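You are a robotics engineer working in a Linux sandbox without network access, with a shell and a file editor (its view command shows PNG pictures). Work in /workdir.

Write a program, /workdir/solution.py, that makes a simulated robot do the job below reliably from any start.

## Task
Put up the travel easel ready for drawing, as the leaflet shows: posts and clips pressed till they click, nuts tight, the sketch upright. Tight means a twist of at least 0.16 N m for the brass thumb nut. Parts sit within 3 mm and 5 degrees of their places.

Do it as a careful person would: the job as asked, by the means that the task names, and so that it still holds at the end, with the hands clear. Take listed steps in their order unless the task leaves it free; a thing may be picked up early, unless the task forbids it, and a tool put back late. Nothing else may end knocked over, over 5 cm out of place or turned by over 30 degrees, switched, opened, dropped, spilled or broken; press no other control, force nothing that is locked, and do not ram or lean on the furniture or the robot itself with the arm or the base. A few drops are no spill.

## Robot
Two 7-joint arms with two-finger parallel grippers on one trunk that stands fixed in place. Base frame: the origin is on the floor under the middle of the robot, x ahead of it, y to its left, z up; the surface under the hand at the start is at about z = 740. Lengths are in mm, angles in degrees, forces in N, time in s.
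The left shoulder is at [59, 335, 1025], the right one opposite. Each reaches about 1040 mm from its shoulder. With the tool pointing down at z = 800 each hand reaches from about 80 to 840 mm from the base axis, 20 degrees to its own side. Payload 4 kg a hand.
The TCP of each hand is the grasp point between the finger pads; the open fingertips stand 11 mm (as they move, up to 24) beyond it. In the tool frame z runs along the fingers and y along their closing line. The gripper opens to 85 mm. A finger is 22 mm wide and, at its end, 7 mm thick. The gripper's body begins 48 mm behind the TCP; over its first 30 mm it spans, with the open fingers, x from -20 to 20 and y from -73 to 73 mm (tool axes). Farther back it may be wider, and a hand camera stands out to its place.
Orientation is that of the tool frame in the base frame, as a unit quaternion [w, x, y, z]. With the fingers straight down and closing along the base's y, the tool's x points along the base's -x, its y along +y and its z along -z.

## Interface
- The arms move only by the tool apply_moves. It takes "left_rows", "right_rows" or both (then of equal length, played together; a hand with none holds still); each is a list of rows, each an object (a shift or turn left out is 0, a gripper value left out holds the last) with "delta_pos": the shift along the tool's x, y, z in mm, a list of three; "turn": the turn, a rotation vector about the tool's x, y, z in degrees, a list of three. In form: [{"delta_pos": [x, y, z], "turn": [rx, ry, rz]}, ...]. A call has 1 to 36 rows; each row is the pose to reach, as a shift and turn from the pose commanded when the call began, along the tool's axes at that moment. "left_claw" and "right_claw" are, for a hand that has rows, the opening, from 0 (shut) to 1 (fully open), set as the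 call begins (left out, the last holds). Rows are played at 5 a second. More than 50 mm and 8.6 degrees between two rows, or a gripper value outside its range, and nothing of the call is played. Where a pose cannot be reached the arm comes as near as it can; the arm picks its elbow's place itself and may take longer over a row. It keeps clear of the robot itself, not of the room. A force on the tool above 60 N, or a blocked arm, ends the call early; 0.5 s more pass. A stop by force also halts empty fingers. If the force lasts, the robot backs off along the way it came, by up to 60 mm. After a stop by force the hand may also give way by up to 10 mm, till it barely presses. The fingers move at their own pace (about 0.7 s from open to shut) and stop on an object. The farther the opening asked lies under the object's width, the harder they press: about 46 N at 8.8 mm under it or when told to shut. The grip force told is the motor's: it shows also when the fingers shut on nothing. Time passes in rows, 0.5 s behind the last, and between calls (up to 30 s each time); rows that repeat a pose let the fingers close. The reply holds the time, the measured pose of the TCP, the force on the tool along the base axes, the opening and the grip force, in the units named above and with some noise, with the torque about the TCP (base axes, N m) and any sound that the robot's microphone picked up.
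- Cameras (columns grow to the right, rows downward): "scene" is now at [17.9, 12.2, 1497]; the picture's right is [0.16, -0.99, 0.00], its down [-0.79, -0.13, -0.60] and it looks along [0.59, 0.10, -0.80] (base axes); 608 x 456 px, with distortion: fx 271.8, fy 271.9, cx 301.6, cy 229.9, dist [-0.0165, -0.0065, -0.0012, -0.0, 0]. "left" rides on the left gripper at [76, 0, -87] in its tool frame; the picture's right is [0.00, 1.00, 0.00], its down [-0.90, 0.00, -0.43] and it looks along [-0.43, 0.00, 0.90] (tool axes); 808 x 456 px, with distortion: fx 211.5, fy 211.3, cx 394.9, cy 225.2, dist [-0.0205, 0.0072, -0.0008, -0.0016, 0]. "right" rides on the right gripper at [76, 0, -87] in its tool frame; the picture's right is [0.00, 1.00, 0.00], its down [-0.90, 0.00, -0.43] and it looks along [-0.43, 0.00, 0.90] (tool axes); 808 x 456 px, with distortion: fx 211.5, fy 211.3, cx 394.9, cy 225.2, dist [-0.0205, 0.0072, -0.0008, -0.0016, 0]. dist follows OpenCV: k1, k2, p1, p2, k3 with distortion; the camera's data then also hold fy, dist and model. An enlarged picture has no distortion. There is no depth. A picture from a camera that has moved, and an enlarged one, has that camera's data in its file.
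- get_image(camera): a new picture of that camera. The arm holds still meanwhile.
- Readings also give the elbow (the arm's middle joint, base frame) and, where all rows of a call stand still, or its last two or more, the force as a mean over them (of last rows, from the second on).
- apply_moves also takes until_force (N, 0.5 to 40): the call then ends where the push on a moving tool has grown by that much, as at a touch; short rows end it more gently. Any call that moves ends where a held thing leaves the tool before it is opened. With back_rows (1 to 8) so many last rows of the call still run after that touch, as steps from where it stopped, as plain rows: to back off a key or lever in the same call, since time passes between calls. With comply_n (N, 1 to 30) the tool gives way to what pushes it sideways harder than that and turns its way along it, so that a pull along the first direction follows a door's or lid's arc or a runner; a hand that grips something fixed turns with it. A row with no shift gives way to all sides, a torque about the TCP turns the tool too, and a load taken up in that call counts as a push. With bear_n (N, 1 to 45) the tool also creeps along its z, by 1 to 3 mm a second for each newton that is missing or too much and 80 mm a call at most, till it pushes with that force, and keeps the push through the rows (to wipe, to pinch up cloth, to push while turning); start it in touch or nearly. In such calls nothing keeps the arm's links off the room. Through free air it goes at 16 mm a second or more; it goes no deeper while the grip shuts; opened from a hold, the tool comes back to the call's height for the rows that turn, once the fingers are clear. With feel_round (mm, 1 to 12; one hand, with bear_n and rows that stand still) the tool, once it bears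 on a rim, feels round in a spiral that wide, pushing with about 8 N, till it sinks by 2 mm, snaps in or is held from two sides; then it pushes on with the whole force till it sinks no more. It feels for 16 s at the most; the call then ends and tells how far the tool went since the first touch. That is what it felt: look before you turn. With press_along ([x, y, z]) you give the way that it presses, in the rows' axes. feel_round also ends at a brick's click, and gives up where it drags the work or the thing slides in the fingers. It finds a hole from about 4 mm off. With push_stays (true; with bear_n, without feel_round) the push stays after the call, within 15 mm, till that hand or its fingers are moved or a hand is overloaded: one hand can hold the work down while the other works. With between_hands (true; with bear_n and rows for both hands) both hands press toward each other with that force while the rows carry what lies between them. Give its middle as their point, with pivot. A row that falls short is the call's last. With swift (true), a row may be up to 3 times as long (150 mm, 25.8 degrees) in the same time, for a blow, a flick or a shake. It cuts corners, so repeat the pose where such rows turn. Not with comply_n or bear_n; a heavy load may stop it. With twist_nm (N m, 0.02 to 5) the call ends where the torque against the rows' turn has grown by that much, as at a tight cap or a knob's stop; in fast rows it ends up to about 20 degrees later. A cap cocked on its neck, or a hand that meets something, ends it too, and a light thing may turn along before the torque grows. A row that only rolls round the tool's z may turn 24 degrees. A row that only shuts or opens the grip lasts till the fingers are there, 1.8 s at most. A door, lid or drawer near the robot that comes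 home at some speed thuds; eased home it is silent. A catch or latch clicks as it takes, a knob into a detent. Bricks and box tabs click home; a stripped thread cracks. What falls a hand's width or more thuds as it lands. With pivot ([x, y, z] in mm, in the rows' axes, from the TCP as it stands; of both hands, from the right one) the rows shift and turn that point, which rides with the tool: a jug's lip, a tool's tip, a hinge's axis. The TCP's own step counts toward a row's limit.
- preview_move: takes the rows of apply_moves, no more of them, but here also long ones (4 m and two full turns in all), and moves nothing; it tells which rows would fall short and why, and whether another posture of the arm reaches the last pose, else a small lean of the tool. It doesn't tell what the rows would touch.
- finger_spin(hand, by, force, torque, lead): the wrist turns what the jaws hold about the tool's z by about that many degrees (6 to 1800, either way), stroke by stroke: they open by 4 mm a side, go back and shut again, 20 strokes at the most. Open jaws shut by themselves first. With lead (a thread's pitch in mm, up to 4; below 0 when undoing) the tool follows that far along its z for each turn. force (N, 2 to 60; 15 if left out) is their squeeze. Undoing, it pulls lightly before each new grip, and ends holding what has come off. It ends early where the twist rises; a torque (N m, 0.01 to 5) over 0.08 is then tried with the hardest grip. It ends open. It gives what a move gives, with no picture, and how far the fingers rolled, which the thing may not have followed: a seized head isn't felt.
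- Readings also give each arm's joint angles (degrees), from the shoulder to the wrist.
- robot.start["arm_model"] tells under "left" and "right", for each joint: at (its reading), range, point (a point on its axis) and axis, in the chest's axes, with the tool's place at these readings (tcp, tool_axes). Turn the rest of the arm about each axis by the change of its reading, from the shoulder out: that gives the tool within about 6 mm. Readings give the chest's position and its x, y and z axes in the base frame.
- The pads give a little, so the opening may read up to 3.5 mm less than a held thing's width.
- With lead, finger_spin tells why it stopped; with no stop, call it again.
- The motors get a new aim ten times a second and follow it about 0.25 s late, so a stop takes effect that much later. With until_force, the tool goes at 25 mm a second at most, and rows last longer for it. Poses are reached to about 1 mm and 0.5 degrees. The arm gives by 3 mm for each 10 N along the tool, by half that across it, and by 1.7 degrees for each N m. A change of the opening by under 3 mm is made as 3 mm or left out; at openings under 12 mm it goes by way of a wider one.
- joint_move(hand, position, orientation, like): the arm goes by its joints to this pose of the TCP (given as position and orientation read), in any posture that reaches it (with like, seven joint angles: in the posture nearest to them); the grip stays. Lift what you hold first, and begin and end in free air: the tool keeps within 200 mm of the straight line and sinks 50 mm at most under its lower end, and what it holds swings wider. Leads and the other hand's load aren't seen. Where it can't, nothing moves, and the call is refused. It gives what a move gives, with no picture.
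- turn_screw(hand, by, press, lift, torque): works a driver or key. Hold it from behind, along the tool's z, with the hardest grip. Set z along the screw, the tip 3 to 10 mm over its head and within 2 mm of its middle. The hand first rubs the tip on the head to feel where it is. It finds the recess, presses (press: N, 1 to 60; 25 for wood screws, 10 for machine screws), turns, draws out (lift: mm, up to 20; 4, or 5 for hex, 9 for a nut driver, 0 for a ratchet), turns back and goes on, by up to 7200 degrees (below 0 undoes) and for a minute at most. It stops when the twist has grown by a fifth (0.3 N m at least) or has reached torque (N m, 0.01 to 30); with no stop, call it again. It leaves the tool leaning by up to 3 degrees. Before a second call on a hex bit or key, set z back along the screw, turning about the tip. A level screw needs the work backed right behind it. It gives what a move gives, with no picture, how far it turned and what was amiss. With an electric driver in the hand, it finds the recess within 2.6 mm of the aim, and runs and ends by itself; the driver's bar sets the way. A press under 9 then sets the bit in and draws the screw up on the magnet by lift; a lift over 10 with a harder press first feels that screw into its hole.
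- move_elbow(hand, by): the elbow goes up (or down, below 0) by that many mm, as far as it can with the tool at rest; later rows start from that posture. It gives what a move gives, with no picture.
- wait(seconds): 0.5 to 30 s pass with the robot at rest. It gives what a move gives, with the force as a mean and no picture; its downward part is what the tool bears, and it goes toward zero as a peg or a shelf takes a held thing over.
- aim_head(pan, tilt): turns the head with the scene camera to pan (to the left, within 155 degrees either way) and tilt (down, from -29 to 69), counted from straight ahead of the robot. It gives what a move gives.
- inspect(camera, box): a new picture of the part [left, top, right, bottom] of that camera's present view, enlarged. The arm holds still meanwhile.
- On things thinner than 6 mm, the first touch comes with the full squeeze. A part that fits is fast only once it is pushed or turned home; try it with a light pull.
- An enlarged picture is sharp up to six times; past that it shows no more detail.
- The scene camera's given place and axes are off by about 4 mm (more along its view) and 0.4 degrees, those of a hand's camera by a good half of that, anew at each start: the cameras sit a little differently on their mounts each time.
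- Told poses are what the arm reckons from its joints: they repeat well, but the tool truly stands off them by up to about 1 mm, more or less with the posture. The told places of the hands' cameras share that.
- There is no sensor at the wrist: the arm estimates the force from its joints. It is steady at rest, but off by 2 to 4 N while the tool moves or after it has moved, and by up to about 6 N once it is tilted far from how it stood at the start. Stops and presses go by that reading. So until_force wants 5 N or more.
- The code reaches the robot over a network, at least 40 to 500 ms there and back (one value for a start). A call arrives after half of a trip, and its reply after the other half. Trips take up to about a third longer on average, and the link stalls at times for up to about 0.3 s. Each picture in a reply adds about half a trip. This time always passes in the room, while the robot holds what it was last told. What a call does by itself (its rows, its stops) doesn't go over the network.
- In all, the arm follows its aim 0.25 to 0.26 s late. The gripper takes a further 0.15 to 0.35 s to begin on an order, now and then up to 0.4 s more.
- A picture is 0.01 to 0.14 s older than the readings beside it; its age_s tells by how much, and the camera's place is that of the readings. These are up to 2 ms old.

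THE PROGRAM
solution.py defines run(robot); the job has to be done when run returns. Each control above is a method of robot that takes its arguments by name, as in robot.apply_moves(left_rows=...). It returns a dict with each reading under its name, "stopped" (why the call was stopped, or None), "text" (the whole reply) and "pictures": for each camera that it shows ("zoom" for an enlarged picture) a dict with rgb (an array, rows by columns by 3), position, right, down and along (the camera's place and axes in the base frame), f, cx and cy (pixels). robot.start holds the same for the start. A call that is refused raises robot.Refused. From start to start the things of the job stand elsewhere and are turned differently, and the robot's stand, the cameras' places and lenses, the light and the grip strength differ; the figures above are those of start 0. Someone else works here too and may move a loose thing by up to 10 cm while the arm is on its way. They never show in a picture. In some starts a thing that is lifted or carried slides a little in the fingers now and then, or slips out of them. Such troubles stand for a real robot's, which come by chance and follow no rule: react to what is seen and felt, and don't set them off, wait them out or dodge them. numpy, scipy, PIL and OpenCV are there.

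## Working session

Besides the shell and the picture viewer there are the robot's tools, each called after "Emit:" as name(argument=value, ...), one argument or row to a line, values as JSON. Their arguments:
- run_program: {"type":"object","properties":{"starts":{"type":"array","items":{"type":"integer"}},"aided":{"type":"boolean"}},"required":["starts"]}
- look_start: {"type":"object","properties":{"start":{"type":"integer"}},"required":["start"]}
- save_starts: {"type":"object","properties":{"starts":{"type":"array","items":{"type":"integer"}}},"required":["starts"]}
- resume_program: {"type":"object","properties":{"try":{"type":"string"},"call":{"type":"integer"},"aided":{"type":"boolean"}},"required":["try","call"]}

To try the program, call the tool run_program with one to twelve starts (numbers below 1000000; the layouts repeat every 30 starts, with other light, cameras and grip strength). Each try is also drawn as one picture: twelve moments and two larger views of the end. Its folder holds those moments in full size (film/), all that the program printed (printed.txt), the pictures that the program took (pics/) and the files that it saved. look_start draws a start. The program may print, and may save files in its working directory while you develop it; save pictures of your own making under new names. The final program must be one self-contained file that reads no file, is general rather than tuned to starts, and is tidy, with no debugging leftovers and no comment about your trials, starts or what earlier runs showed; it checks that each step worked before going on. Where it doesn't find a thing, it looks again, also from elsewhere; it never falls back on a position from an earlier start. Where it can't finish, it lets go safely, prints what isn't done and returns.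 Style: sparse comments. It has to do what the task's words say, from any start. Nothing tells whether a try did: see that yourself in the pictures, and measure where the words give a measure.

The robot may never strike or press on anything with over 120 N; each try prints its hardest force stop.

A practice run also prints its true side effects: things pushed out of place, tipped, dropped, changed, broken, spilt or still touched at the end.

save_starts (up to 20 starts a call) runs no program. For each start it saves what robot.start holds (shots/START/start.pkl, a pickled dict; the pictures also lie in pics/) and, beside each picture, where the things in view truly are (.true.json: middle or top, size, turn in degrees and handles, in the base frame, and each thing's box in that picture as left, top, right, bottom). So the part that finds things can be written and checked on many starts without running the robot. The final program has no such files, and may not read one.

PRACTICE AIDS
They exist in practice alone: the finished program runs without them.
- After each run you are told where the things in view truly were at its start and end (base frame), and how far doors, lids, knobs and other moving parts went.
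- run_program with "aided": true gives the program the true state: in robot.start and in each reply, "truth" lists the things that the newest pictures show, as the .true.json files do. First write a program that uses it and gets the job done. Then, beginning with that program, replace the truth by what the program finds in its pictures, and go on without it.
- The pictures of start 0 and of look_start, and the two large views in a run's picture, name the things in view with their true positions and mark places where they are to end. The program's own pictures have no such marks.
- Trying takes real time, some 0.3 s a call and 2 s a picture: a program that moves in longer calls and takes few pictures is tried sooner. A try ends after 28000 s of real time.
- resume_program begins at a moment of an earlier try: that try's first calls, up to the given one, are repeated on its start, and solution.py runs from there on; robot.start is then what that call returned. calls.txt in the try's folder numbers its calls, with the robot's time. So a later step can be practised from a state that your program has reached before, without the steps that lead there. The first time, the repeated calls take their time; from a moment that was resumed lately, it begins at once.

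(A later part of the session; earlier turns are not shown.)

View /tmp/a.png

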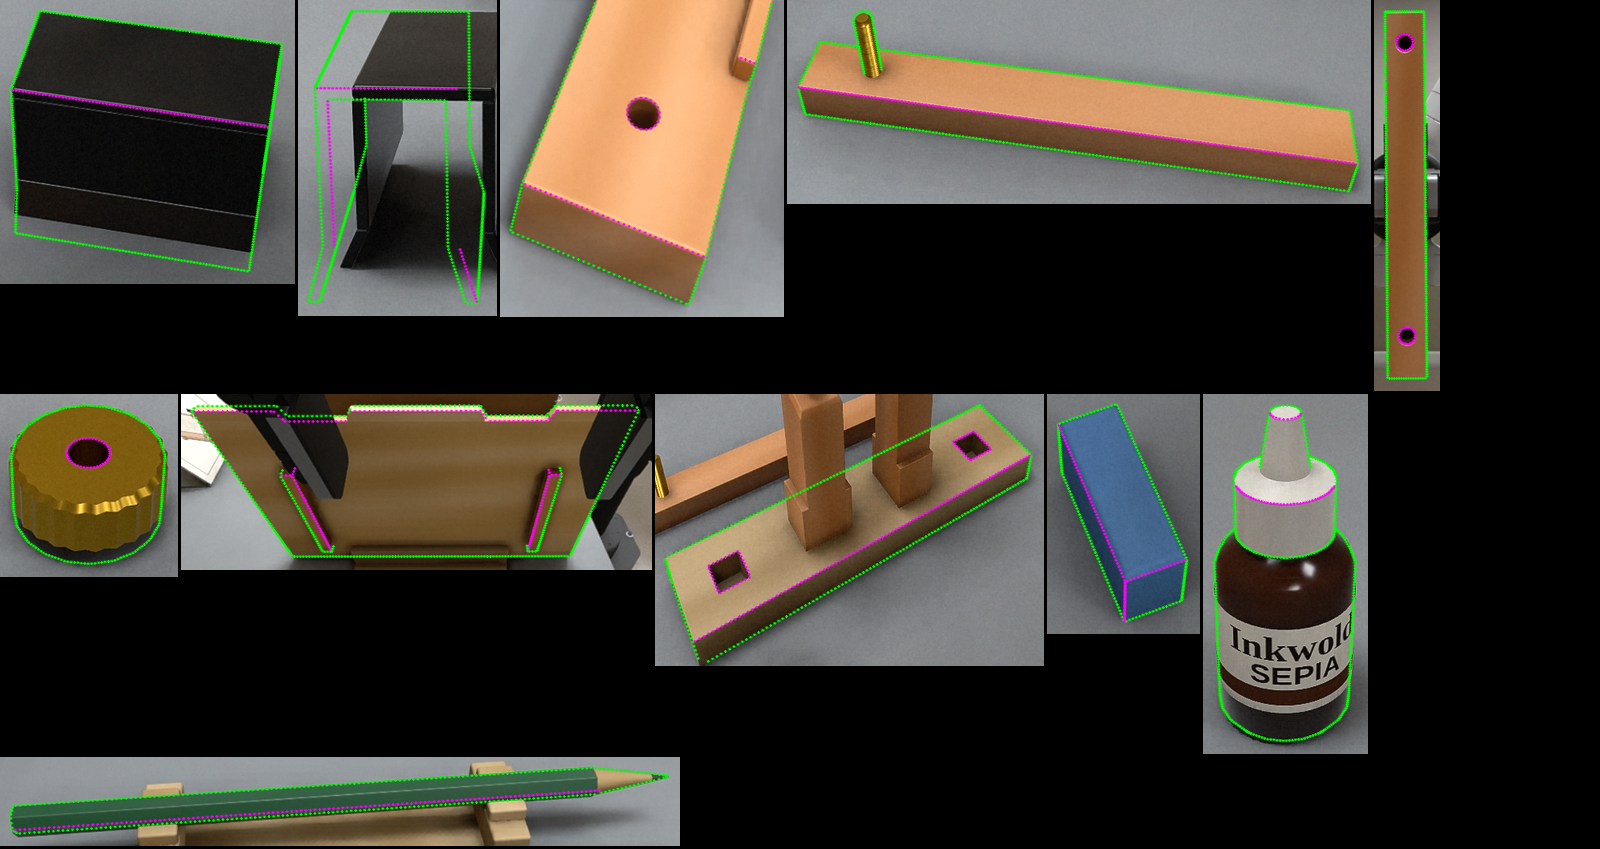

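```bash
cd /workdir; ls; ls dev runs; cat dev/a_geom.py
```

```text
dev
pics
runs
shots
solution.py
start0
dev:
a_geom.py
b_models.py
c_vision.py
m1.py
m2.py
m3.py
m4.py
m5.py
metro.py
mont.py
ortho.py
p1.py
p2.py
p3.py
plib.py
probe_lib.py
tools.py

runs:
002_start1
004_start0
005_start0
006_start0
007_start0
008_start0
"""Puts up the travel easel as its leaflet shows.

Every part is known as a small solid model. A part is found by its colour and outline, and its
pose is then fitted to the edges in enlarged hand-camera pictures: before it is gripped, in the
hand next to its seat, and once more after it was let go. Lengths are in mm, angles in degrees.
"""
import functools
import itertools

import cv2
import numpy as np
from scipy.spatial import ConvexHull
from scipy.spatial.transform import Rotation

X, Y, Z = np.eye(3)
TABLE = 740.0


class Trouble(Exception):
    """A step did not work and may be tried again."""


# ---------------------------------------------------------------- poses (4 x 4 matrices)

def unit(v):
    v = np.asarray(v, float)
    return v / (np.linalg.norm(v, axis=-1, keepdims=True) + 1e-12)


def pose(place=(0, 0, 0), rotvec=(0, 0, 0)):
    T = np.eye(4)
    T[:3, :3] = Rotation.from_rotvec(rotvec, degrees=True).as_matrix()
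    T[:3, 3] = place
    return T


def shift(x=0.0, y=0.0, z=0.0):
    T = np.eye(4)
    T[:3, 3] = x, y, z
    return T


def turn(axis, angle):
    return pose(rotvec=np.multiply(axis, angle))


def frame(place, y, z):
    T = shift(*place)
    T[:3, 2] = unit(z)
    T[:3, 0] = unit(np.cross(y, z))
    T[:3, 1] = np.cross(T[:3, 2], T[:3, 0])
    return T


def inv(T):
    return np.linalg.inv(T)


def carry(T, points):
    return np.asarray(points, float) @ T[:3, :3].T + T[:3, 3]


def moved(T, by):
    return shift(*by) @ T


def rotvec(T):
    return Rotation.from_matrix(T[:3, :3]).as_rotvec(degrees=True)


def apart(A, B):
    """Distance and angle between two poses."""
    return np.linalg.norm(A[:3, 3] - B[:3, 3]), np.linalg.norm(rotvec(inv(A) @ B))


def angle(a, b):
    return np.degrees(np.arccos(np.clip(np.sum(unit(a) * unit(b), -1), -1, 1)))


def heading(v):
    return np.degrees(np.arctan2(v[1], v[0]))


def swing(a, b):
    """The shortest turn from direction a to direction b, as a rotation vector."""
    return unit(np.cross(a, b)) * angle(a, b)


def blend(A, B, step, turn_step=8.0, laps=0):
    """Poses from A (left out) to B; laps adds whole turns about the z axis."""
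    tip = swing(A[:3, 2], B[:3, 2])
    roll = rotvec(inv(pose(rotvec=tip) @ A) @ B)[2] + 360 * laps
    way = B[:3, 3] - A[:3, 3]
    n = int(max(np.linalg.norm(way) / step, np.hypot(np.linalg.norm(tip), roll) / turn_step)) + 1
    poses = []
    for t in np.arange(1, n + 1) / n:
        T = pose(rotvec=tip * t) @ A @ turn(Z, roll * t)
        T[:3, 3] = A[:3, 3] + way * t
        poses.append(T)
    return poses


# ---------------------------------------------------------------- solid models

def box(x, y, z):
    return np.array(list(itertools.product(x, y, z)), float)


def square(half, z):
    return box((-half, half), (-half, half), (z,))


def oblong(x, y, z):
    return np.array([[x[0], y[0], z], [x[1], y[0], z], [x[1], y[1], z], [x[0], y[1], z]], float)


def circle(radius, z, at=(0, 0), n=20):
    a = np.arange(n) * 2 * np.pi / n
    return np.c_[at[0] + radius * np.cos(a), at[1] + radius * np.sin(a), np.full(n, z)]


def lathe(*rings, at=(0, 0), n=20):
    return np.vstack([circle(radius, z, at, n) for radius, z in rings])


def prism(outline, x):
    """An outline in y and z, drawn out along x."""
    return np.array([(u, y, z) for u in x for y, z in outline], float)


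class Shape:
    """Convex solids, each with a tint, and the rims of holes (outline, outward normal) in them."""

    def __init__(self, solids, rims=(), step=1.2):
        self.solids = [np.asarray(corners, float) for corners, _ in solids]
        self.tints = [tint for _, tint in solids]
        self.corners = np.vstack(self.solids)
        self.middle = (self.corners.min(0) + self.corners.max(0)) / 2
        self.radius = np.linalg.norm(self.corners - self.middle, axis=1).max()
        self.hulls = [ConvexHull(corners) for corners in self.solids]
        self.faces = [h.equations[np.unique(h.equations.round(3) + 0.0, axis=0, return_index=True)[1]]
                      for h in self.hulls]
        self.planes = np.vstack(self.faces)
        self.first = np.cumsum([0] + [len(f) for f in self.faces[:-1]])
        self.rims, self.step = rims, step

    def depth(self, points):
        """How far outside the shape the points lie, at least; below 0 they are inside."""
        d = points @ self.planes[:, :3].T + self.planes[:, 3]
        return np.maximum.reduceat(d, self.first, axis=1).min(1)

    def hides(self, eye, points, swell=-0.15):
        a = points @ self.planes[:, :3].T + self.planes[:, 3] - swell
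        b = self.planes[:, :3] @ eye + self.planes[:, 3] - swell
        t = a / np.where(a == b, 1e-9, a - b)
        enter = np.where(a > 0, np.where(b < 0, t, 9), 0)
        leave = np.where(b > 0, np.where(a < 0, t, -9), 1)
        return (np.maximum.reduceat(enter, self.first, axis=1)
                < np.minimum.reduceat(leave, self.first, axis=1)).any(1)

    def edges(self):
        """Rows of point, direction, the normals of the two faces, and the solid (-1: a rim)."""
        lines = []
        for k, hull in enumerate(self.hulls):
            normals = hull.equations[:, :3]
            for i, neighbours in enumerate(hull.neighbors):
                for c, j in enumerate(neighbours):
                    if j > i and normals[i] @ normals[j] < 0.9999:
                        a, b = hull.points[np.delete(hull.simplices[i], c)]
                        lines.append((a, b, normals[i], normals[j], k))
        for outline, normal in self.rims:
            for a, b in zip(outline, np.roll(outline, 1, 0)):
                lines.append((a, b, normal, unit(outline.mean(0) - (a + b) / 2), -1))
        rows = []
        for a, b, n1, n2, k in lines:
            n = max(1, round(np.linalg.norm(b - a) / self.step))
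            rows += [[*(a + (b - a) * t), *unit(b - a), *n1, *n2, k] for t in (np.arange(n) + 0.5) / n]
        rows = np.array(rows)
        across = unit(rows[:, 6:9] - rows[:, 9:12]) * 0.5
        buried = np.minimum(self.depth(rows[:, :3] + across), self.depth(rows[:, :3] - across)) < -0.02
        return rows[~buried | (rows[:, 12] < 0)]

    @functools.cache
    def skin(self, spacing):
        """Rows of point, normal and solid, spread over the outer surface."""
        rows = []
        for k, hull in enumerate(self.hulls):
            for triangle, plane in zip(hull.points[hull.simplices], hull.equations):
                apex = np.argmin(np.linalg.norm(np.roll(triangle, 1, 0) - np.roll(triangle, 2, 0), axis=1))
                a, b, c = np.roll(triangle, -apex, 0)
                for t in np.linspace(0, 1, int(np.linalg.norm(b - a) / spacing * 1.5) + 2):
                    line = np.linspace(a + t * (b - a), a + t * (c - a),
                                       int(t * np.linalg.norm(c - b) / spacing * 1.5) + 2)
                    rows.append(np.c_[line, np.tile([*plane[:3], k], (len(line), 1))])
        rows = np.vstack(rows)
        rows = rows[self.depth(rows[:, :3] + 0.1 * rows[:, 3:6]) > 0]
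        cell = np.c_[np.round(rows[:, :3] / spacing), np.round(rows[:, 3:6])] + 0.0
        return rows[np.unique(cell, axis=0, return_index=True)[1]]

    def rests(self):
        """The poses in which the shape can lie on a level top, with its middle over the origin."""
        centre = np.average([(s.min(0) + s.max(0)) / 2 for s in self.solids], 0,
                            [h.volume for h in self.hulls])
        hull, rests = ConvexHull(self.corners), []
        for plane in hull.equations:
            if any(angle(-T[2, :3], plane[:3]) < 20 for T in rests):
                continue
            T = pose(rotvec=swing(plane[:3], -Z) if plane[2] < 0.9999 else 180 * X)
            points = carry(T, self.corners)
            foot = points[points[:, 2] < points[:, 2].min() + 0.05, :2]
            rim = ConvexHull(foot, qhull_options='QJ').equations
            weight = carry(T, centre)
            if -(rim[:, :2] @ weight[:2] + rim[:, 2]).max() > 0.03 * (weight[2] - points[:, 2].min()):
                rests.append(moved(T, -np.r_[carry(T, self.middle)[:2], points[:, 2].min()]))
        return rests
```

```bash
cd /workdir/dev; cat b_models.py; cat c_vision.py
```

```text
# ---------------------------------------------------------------- the parts
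# The easel's frame lies on the table between the four sockets: x to the right, y to the back.

SLOPE = 25.0
DECK = 22.0
POST_X, POST_Y = 115.0, 68.0
SHORT_RISE = 30.0
TALL_RISE = SHORT_RISE + 2 * POST_Y * np.tan(np.radians(SLOPE))
COLLAR = 30.0
RAMP = shift(z=DECK + (SHORT_RISE + TALL_RISE) / 2) @ turn(X, SLOPE)
STUD_Y, ARM_THICK, LEDGE_THICK = -67.5, 14.0, 19.0
FACE = RAMP @ shift(0, STUD_Y + 20, ARM_THICK)
NOTCH_X, NOTCH_Y = 64.0, 150.0


def post_shape(rise, collar):
    top = shift(z=rise) @ turn(X, SLOPE)
    lean = np.tan(np.radians(SLOPE))
    neck = [(x, y, rise + y * lean - 2.4) for x in (-10, 10) for y in (-10, 10)]
    crown = carry(top, box((-8.5, 8.5), (-9.5, 9.5), (0,)))
    solids = [(np.vstack([square(10, 0), neck, crown]), 'wood'),
              (np.vstack([square(7, 0), square(7, -13.4), square(5, -16.1)]), 'wood'),
              (carry(top, lathe((4.04, 0), (4.04, 8.5), (2.3, 10.2), n=16)), 'pale')]
    if collar:
        solids.append((box((-13, 13), (-10, 10), (0, COLLAR)), 'wood'))
    return Shape(solids, step=0.8)


def base_shape():
    solids = [(box((x - 13, x + 13), (-90, 90), (3, DECK)), 'wood') for x in (-POST_X, POST_X)]
    solids += [(box((-102, 102), (y - 8.8, y + 8.8), (7, 17)), 'wood') for y in (-72, 72)]
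    solids.append((box((128, 200), (-90, 16), (3, DECK)), 'wood'))
    rims = [oblong((x - 7.3, x + 7.3), (y - 7.3, y + 7.3), DECK)
            for x in (-POST_X, POST_X) for y in (-POST_Y, POST_Y)]
    rims += [oblong((169.4, 184.6), (-35.6, 5.6), DECK), circle(15.3, DECK, (177, -66))]
    return Shape(solids, [(rim, Z) for rim in rims], step=1.5)


def rail_shape():
    rims = [(oblong((x - 10.7, x + 10.7), (-10.7, 10.7), z), side * Z)
            for x in (-POST_X, POST_X) for z, side in ((0, -1), (12, 1))]
    return Shape([(box((-133, 133), (-17, 17), (0, 12)), 'wood')], rims)


def arm_shape():
    solids = [(box((-10, 10), (-91, 97), (0, ARM_THICK)), 'wood'),
              (lathe((3, ARM_THICK), (3, 43.2), (2.3, 44), at=(0, STUD_Y), n=12), 'brass')]
    return Shape(solids, [(circle(4.6, 0, (0, y)), -Z) for y in (-75, 75)])


def ledge_shape():
    solids = [(box((-140, 140), (-22, 20), (0, LEDGE_THICK)), 'wood'),
              (box((-97.5, 97.5), (-22, -18), (LEDGE_THICK, 25)), 'wood')]
    return Shape(solids, [(circle(3.8, z, (x, 0)), side * Z)
                          for x in (-POST_X, POST_X) for z, side in ((0, -1), (LEDGE_THICK, 1))])


def board_shape():
    solids = [(box((-140, 140), (0, NOTCH_Y), (0, 6)), 'pale')]
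    for low, high in (((-140, -84), (-140, -88)), ((-44, 44), (-41, 41)), ((84, 140), (88, 140))):
        solids.append((np.vstack([box(low, (NOTCH_Y,), (0, 6)), box(high, (157,), (0, 6))]), 'pale'))
    solids += [(box((x - 4, x + 4), (20, 110), (-8, 0)), 'wood') for x in (-100, 100)]
    return Shape(solids, step=2.0)


def clip_shape():
    solids = [(box((-18, 18), (0, 1.5), (-9.2, 9.2)), 'black')]
    for side in (-1, 1):
        wall = [(0, 7.7), (0, 9.2), (-20, 7.7), (-20, 9.2)]
        flare = [(-20, 7.7), (-20, 9.2), (-26, 9.9), (-26, 11.4)]
        solids += [(prism(np.multiply(part, (1, side)), (-18, 18)), 'black') for part in (wall, flare)]
    return Shape(solids, step=0.8)


def pencil_shape():
    along = turn(Y, 90) @ turn(Z, 30)
    return Shape([(carry(along, lathe((4, -86), (4, 68), n=6)), 'green'),
                  (carry(along, lathe((3.5, 68), (1, 82), n=12)), 'pale'),
                  (carry(along, lathe((1, 82), (0.3, 86), n=6)), None)])


def holder_shape():
    rims = [(oblong((x - 7.6, x + 7.6), (-7.6, 7.6), 20), Z) for x in (-72, -24, 24, 72)]
    return Shape([(box((-96, 96), (-20, 20), (0, 20)), 'pale')], rims, step=1.5)


SHAPES = {
    'base': base_shape(),
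    'tall post': post_shape(TALL_RISE, True),
    'short post': post_shape(SHORT_RISE, False),
    'rail': rail_shape(),
    'arm': arm_shape(),
    'ledge': ledge_shape(),
    'nut': Shape([(lathe((11, 0), (11.8, 1), (11.8, 12), (11, 13)), 'brass')],
                 [(circle(3.2, 0), -Z), (circle(3.2, 13), Z)], step=0.8),
    'board': board_shape(),
    'pad': Shape([(box((-105, 105), (0, 148), (0, 9)), 'white')], step=2.0),
    'clip': clip_shape(),
    'bottle': Shape([(lathe((13, 0), (14.5, 2), (14.5, 38), (12, 43), (8, 45)), None),
                     (lathe((10, 45), (10, 58), (5, 60)), 'white'),
                     (lathe((5, 60), (3, 72), n=12), 'white')], step=1.0),
    'eraser': Shape([(box((-7, 7), (-20, 20), (0, 26)), 'blue')], step=0.8),
    'pencil': pencil_shape(),
    'holder': holder_shape(),
}


MOUNT = frame((75.6, 0, -86), (-0.9027, 0, -0.4303), (-0.4303, 0, 0.9027))


def fingertip(width):
    """How far the fingertips stand beyond the TCP at this opening."""
    return np.sqrt(57.13 ** 2 - (min(width, 85) / 2 - 4.93) ** 2) - 32.4


def open_pads():
    """The edges of the open finger pads that the hand's camera sees free of the linkage."""
    tip = fingertip(85)
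    arc = [(6 + 5 * np.cos(a), tip - 5 + 5 * np.sin(a)) for a in np.radians([0, 22.5, 45, 67.5, 90])]
    outline = [(x * side, z) for x, z in [(11, tip - 30), *arc] for side in (-1, 1)]
    pads = Shape([([(x, side * y, z) for x, z in outline for y in (42.7, 49.3)], 'black')
                  for side in (-1, 1)], step=0.5)
    x, _, z = pads.edges[:, :3].T
    pads.edges = pads.edges[(z > tip - 9) | (x < -10.9) & (z > tip - 29)]
    return pads


# ---------------------------------------------------------------- seeing

def ramp(x, low, high):
    return np.clip((x - low) / (high - low), 0, 1)


class View:
    """An enlarged picture, with its camera's pose and the colour of the table top in it."""

    def __init__(self, picture, place, grey):
        self.place, self.f = place, picture['f']
        self.centre = np.array([picture['cx'], picture['cy']])
        self.size = np.array(picture['rgb'].shape[1::-1])
        self.image = cv2.GaussianBlur(picture['rgb'].astype(np.float32), (0, 0), 0.8) / np.float32(grey)
        self.blockers = []

    def project(self, points):
        c = (points - self.place[:3, 3]) @ self.place[:3, :3]
        depth = np.maximum(c[..., 2], 1)
        return self.centre + self.f * c[..., :2] / depth[..., None], depth

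    def inside(self, uv, rim=3):
        return ((uv > rim) & (uv < self.size - 1 - rim)).all(-1)

    def rays(self, uv):
        return np.c_[(uv - self.centre) / self.f, np.ones(len(uv))] @ self.place[:3, :3].T

    @staticmethod
    def read(image, uv):
        flat = np.float32(uv).reshape(-1, 2)
        grid = np.resize(flat, (len(flat) // 1000 + 1, 1000, 2))
        values = cv2.remap(image, grid, None, cv2.INTER_LINEAR, borderMode=cv2.BORDER_REPLICATE)
        return values.reshape(-1, *image.shape[2:])[:len(flat)].reshape(*uv.shape[:-1], *image.shape[2:])

    def tints(self):
        """For each tint, how much every pixel looks like it."""
        r, g, b = np.moveaxis(np.log(self.image + 0.04), 2, 0)
        red, yellow = r - g, g - b
        light = self.image.mean(2)
        warm = ramp(red + yellow, 0.15, 0.3) * ramp(light, 0.1, 0.2)
        ruddy = ramp(red - 0.68 * yellow, -0.04, 0.04)
        plain = ramp(np.abs(red) + np.abs(yellow), 0.3, 0.18)
        return {
            'wood': warm * ruddy,
            'pale': warm * (1 - ruddy) * ramp(yellow, 0.95, 0.7),
            'brass': ramp(yellow - 1.3 * np.abs(red), 0.2, 0.4) * ramp(yellow, 0.45, 0.65),
            'blue': ramp(-red - yellow, 0.25, 0.45) * ramp(-yellow, 0.05, 0.15),
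            'green': ramp(-red, 0.15, 0.3) * ramp(yellow, -0.05, 0.05),
            'black': ramp(self.image.max(2), 0.55, 0.42),
            'white': plain * ramp(light, 1.1, 1.3),
        }

    def seen(self, points, things):
        """Which points lie in the picture and behind none of the things (shape, pose, swell)."""
        free = self.inside(self.project(points)[0])
        eye = self.place[:3, 3]
        rays = unit(points - eye)
        for shape, T, swell in [*things, *self.blockers]:
            to = carry(T, shape.middle) - eye
            near = free & (to @ to - (rays @ to) ** 2 < (shape.radius + 5) ** 2)
            if near.any():
                back = inv(T)
                free[near] = ~shape.hides(carry(back, eye), carry(back, points[near]), swell)
        return free


def visible_edges(view, shape, T, others):
    """Edge points that the view shows: rows of shape.edges, and which of them are outline."""
    rows = shape.edges
    to_eye = unit(carry(inv(T), view.place[:3, 3]) - rows[:, :3])
    first, second = (to_eye * rows[:, 6:9]).sum(1), (to_eye * rows[:, 9:12]).sum(1)
    rim = rows[:, 12] < 0
    outline = ~rim & (first * second < 0)
    crease = ~rim & (np.minimum(first, second) > 0.12) & ((rows[:, 6:9] * rows[:, 9:12]).sum(1) < 0.5)
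    keep = np.flatnonzero(outline | crease | rim & (first > 0.15))
    keep = keep[view.inside(view.project(carry(T, rows[keep, :3]))[0])]
    keep = keep[::len(keep) // 700 + 1]
    keep = keep[view.seen(carry(T, rows[keep, :3]), [(shape, T, -0.15), *others])]
    inward = np.where((first < second)[:, None], -rows[:, 6:9], -rows[:, 9:12])
    return rows[keep], outline[keep], inward[keep]


def find_edges(view, shape, T, others, reach):
    """Looks across each visible edge for its trace in the picture, up to reach mm away.

    Gives the points, the planes through the camera in which they are seen, and their weights.
    """
    rows, outline, inward = visible_edges(view, shape, T, others)
    if len(rows) < 4:
        return np.zeros((0, 3)), np.zeros((0, 4)), np.zeros(0), np.zeros(0)
    points = carry(T, rows[:, :3])
    uv, depth = view.project(points)
    along = unit(view.project(points + rows[:, 3:6] @ T[:3, :3].T)[0] - uv)
    across = along[:, ::-1] * [1, -1]
    across[((view.project(points + inward @ T[:3, :3].T)[0] - uv) * across).sum(1) > 0] *= -1
    span = np.clip(reach * view.f / depth, 2.5, 45)
    k = np.arange(-int(span.max()) - 3, int(span.max()) + 4)
    line = uv[:, None] + k[:, None] * across[:, None]
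    colour = sum(view.read(view.image, line + side * along[:, None]) for side in (-1.5, 0, 1.5)) / 3
    change = np.gradient(colour, axis=1)
    light = change.mean(2, keepdims=True)
    contrast = np.sqrt(light[..., 0] ** 2 + 2.5 * ((change - light) ** 2).sum(2))
    strength = contrast / (colour.mean(2) + 0.35)
    own = np.zeros_like(contrast)
    for solid in np.unique(rows[outline, 12]).astype(int):
        if shape.tints[solid]:
            mine = outline & (rows[:, 12] == solid)
            own[mine] = view.read(view.tints[shape.tints[solid]], line[mine])
    leaving = np.clip(np.roll(own, 3, 1) - np.roll(own, -3, 1), 0, 1)
    peak = (contrast >= np.roll(contrast, 1, 1)) & (contrast > np.roll(contrast, -1, 1))
    peak &= (strength > 0.012) & (np.abs(k) <= span[:, None])
    merit = peak * np.sqrt(np.minimum(strength, 0.08)) * (1 + 2.5 * leaving) * np.exp(-(k / span[:, None]) ** 2)
    n, best = np.arange(len(rows)), merit.argmax(1).clip(1, len(k) - 2)
    before, at, after = (contrast[n, best + d] for d in (-1, 0, 1))
    offset = k[best] + np.clip(0.5 * (before - after) / np.minimum(before - 2 * at + after, -1e-9), -0.5, 0.5)
    trace = uv + offset[:, None] * across
    normal = unit(np.cross(view.rays(trace), view.rays(trace + along)))
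    weight = (merit.max(1) > 0) * np.where(outline | (rows[:, 12] < 0), 1.0, 0.35)
    return rows[:, :3], np.c_[normal, -normal @ view.place[:3, 3]], weight, depth / view.f


class Fit:
    """A pose fitted to edges: support is the share of them that was found where it should be."""

    def __init__(self, shape, T, views, others=(), give=(5, 5, 5, 5, 5, 5), axes=None, reach=3.0):
        """give: how far the pose may shift along and turn about the axes (a pose; else the room's)."""
        axes = shift(*carry(T, shape.middle)) if axes is None else axes
        others = [(s, at, 0.6) for s, at in others]
        start, change = T, np.zeros(6)
        self.support, self.count = 0.0, 0
        for search in (reach, reach * 0.7, reach * 0.4, min(reach * 0.3, 1.0), 0.6):
            found = [find_edges(view, shape, T, others, search) for view in views]
            points, planes, weight, pixel = (np.concatenate(column) for column in zip(*found))
            if np.count_nonzero(weight) < 8:
                break
            normals = planes[:, :3] @ axes[:3, :3]
            for _ in range(5):
                placed = carry(T, points)
                miss = (placed * planes[:, :3]).sum(1) + planes[:, 3]
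                scale = np.hypot(search * 0.3, pixel * 0.7)
                trust = weight / (1 + (miss / scale) ** 2) ** 2 / (0.25 ** 2 + pixel ** 2)
                J = np.c_[normals, np.radians(np.cross(carry(inv(axes), placed), normals))]
                prior = np.diag(1 / np.square(give))
                change -= np.linalg.solve(J.T * trust @ J + prior, J.T @ (trust * miss) + prior @ change)
                T = axes @ pose(change[:3], change[3:]) @ inv(axes) @ start
            close = (weight > 0) & (np.abs(miss) < np.hypot(0.3, pixel))
            counts = np.where(weight == 0.35, 0.35, 1)
            self.support, self.count = (close * counts).sum() / counts.sum(), int(close.sum())
        self.pose, self.change = T, change
        self.tint = tint_match(shape, T, views, others)
        self.score = self.support * self.tint


def tint_match(shape, T, views, others):
    """The share of the shape's visible surface that has its tint."""
    rows, hits = shape.skin(max(2.0, round(shape.radius / 25))), []
    points = carry(T, rows[:, :3])
    for view in views:
        facing = np.flatnonzero((unit(view.place[:3, 3] - points) * (rows[:, 3:6] @ T[:3, :3].T)).sum(1) > 0.3)
        facing = facing[::len(facing) // 400 + 1]
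        facing = facing[view.seen(points[facing], [(shape, T, -0.15), *others])]
        for solid in np.unique(rows[facing, 6]).astype(int):
            if shape.tints[solid]:
                uv = view.project(points[facing[rows[facing, 6] == solid]])[0]
                hits.append(view.read(view.tints[shape.tints[solid]], uv))
    return float(np.concatenate(hits).mean()) if hits else 0.0
```

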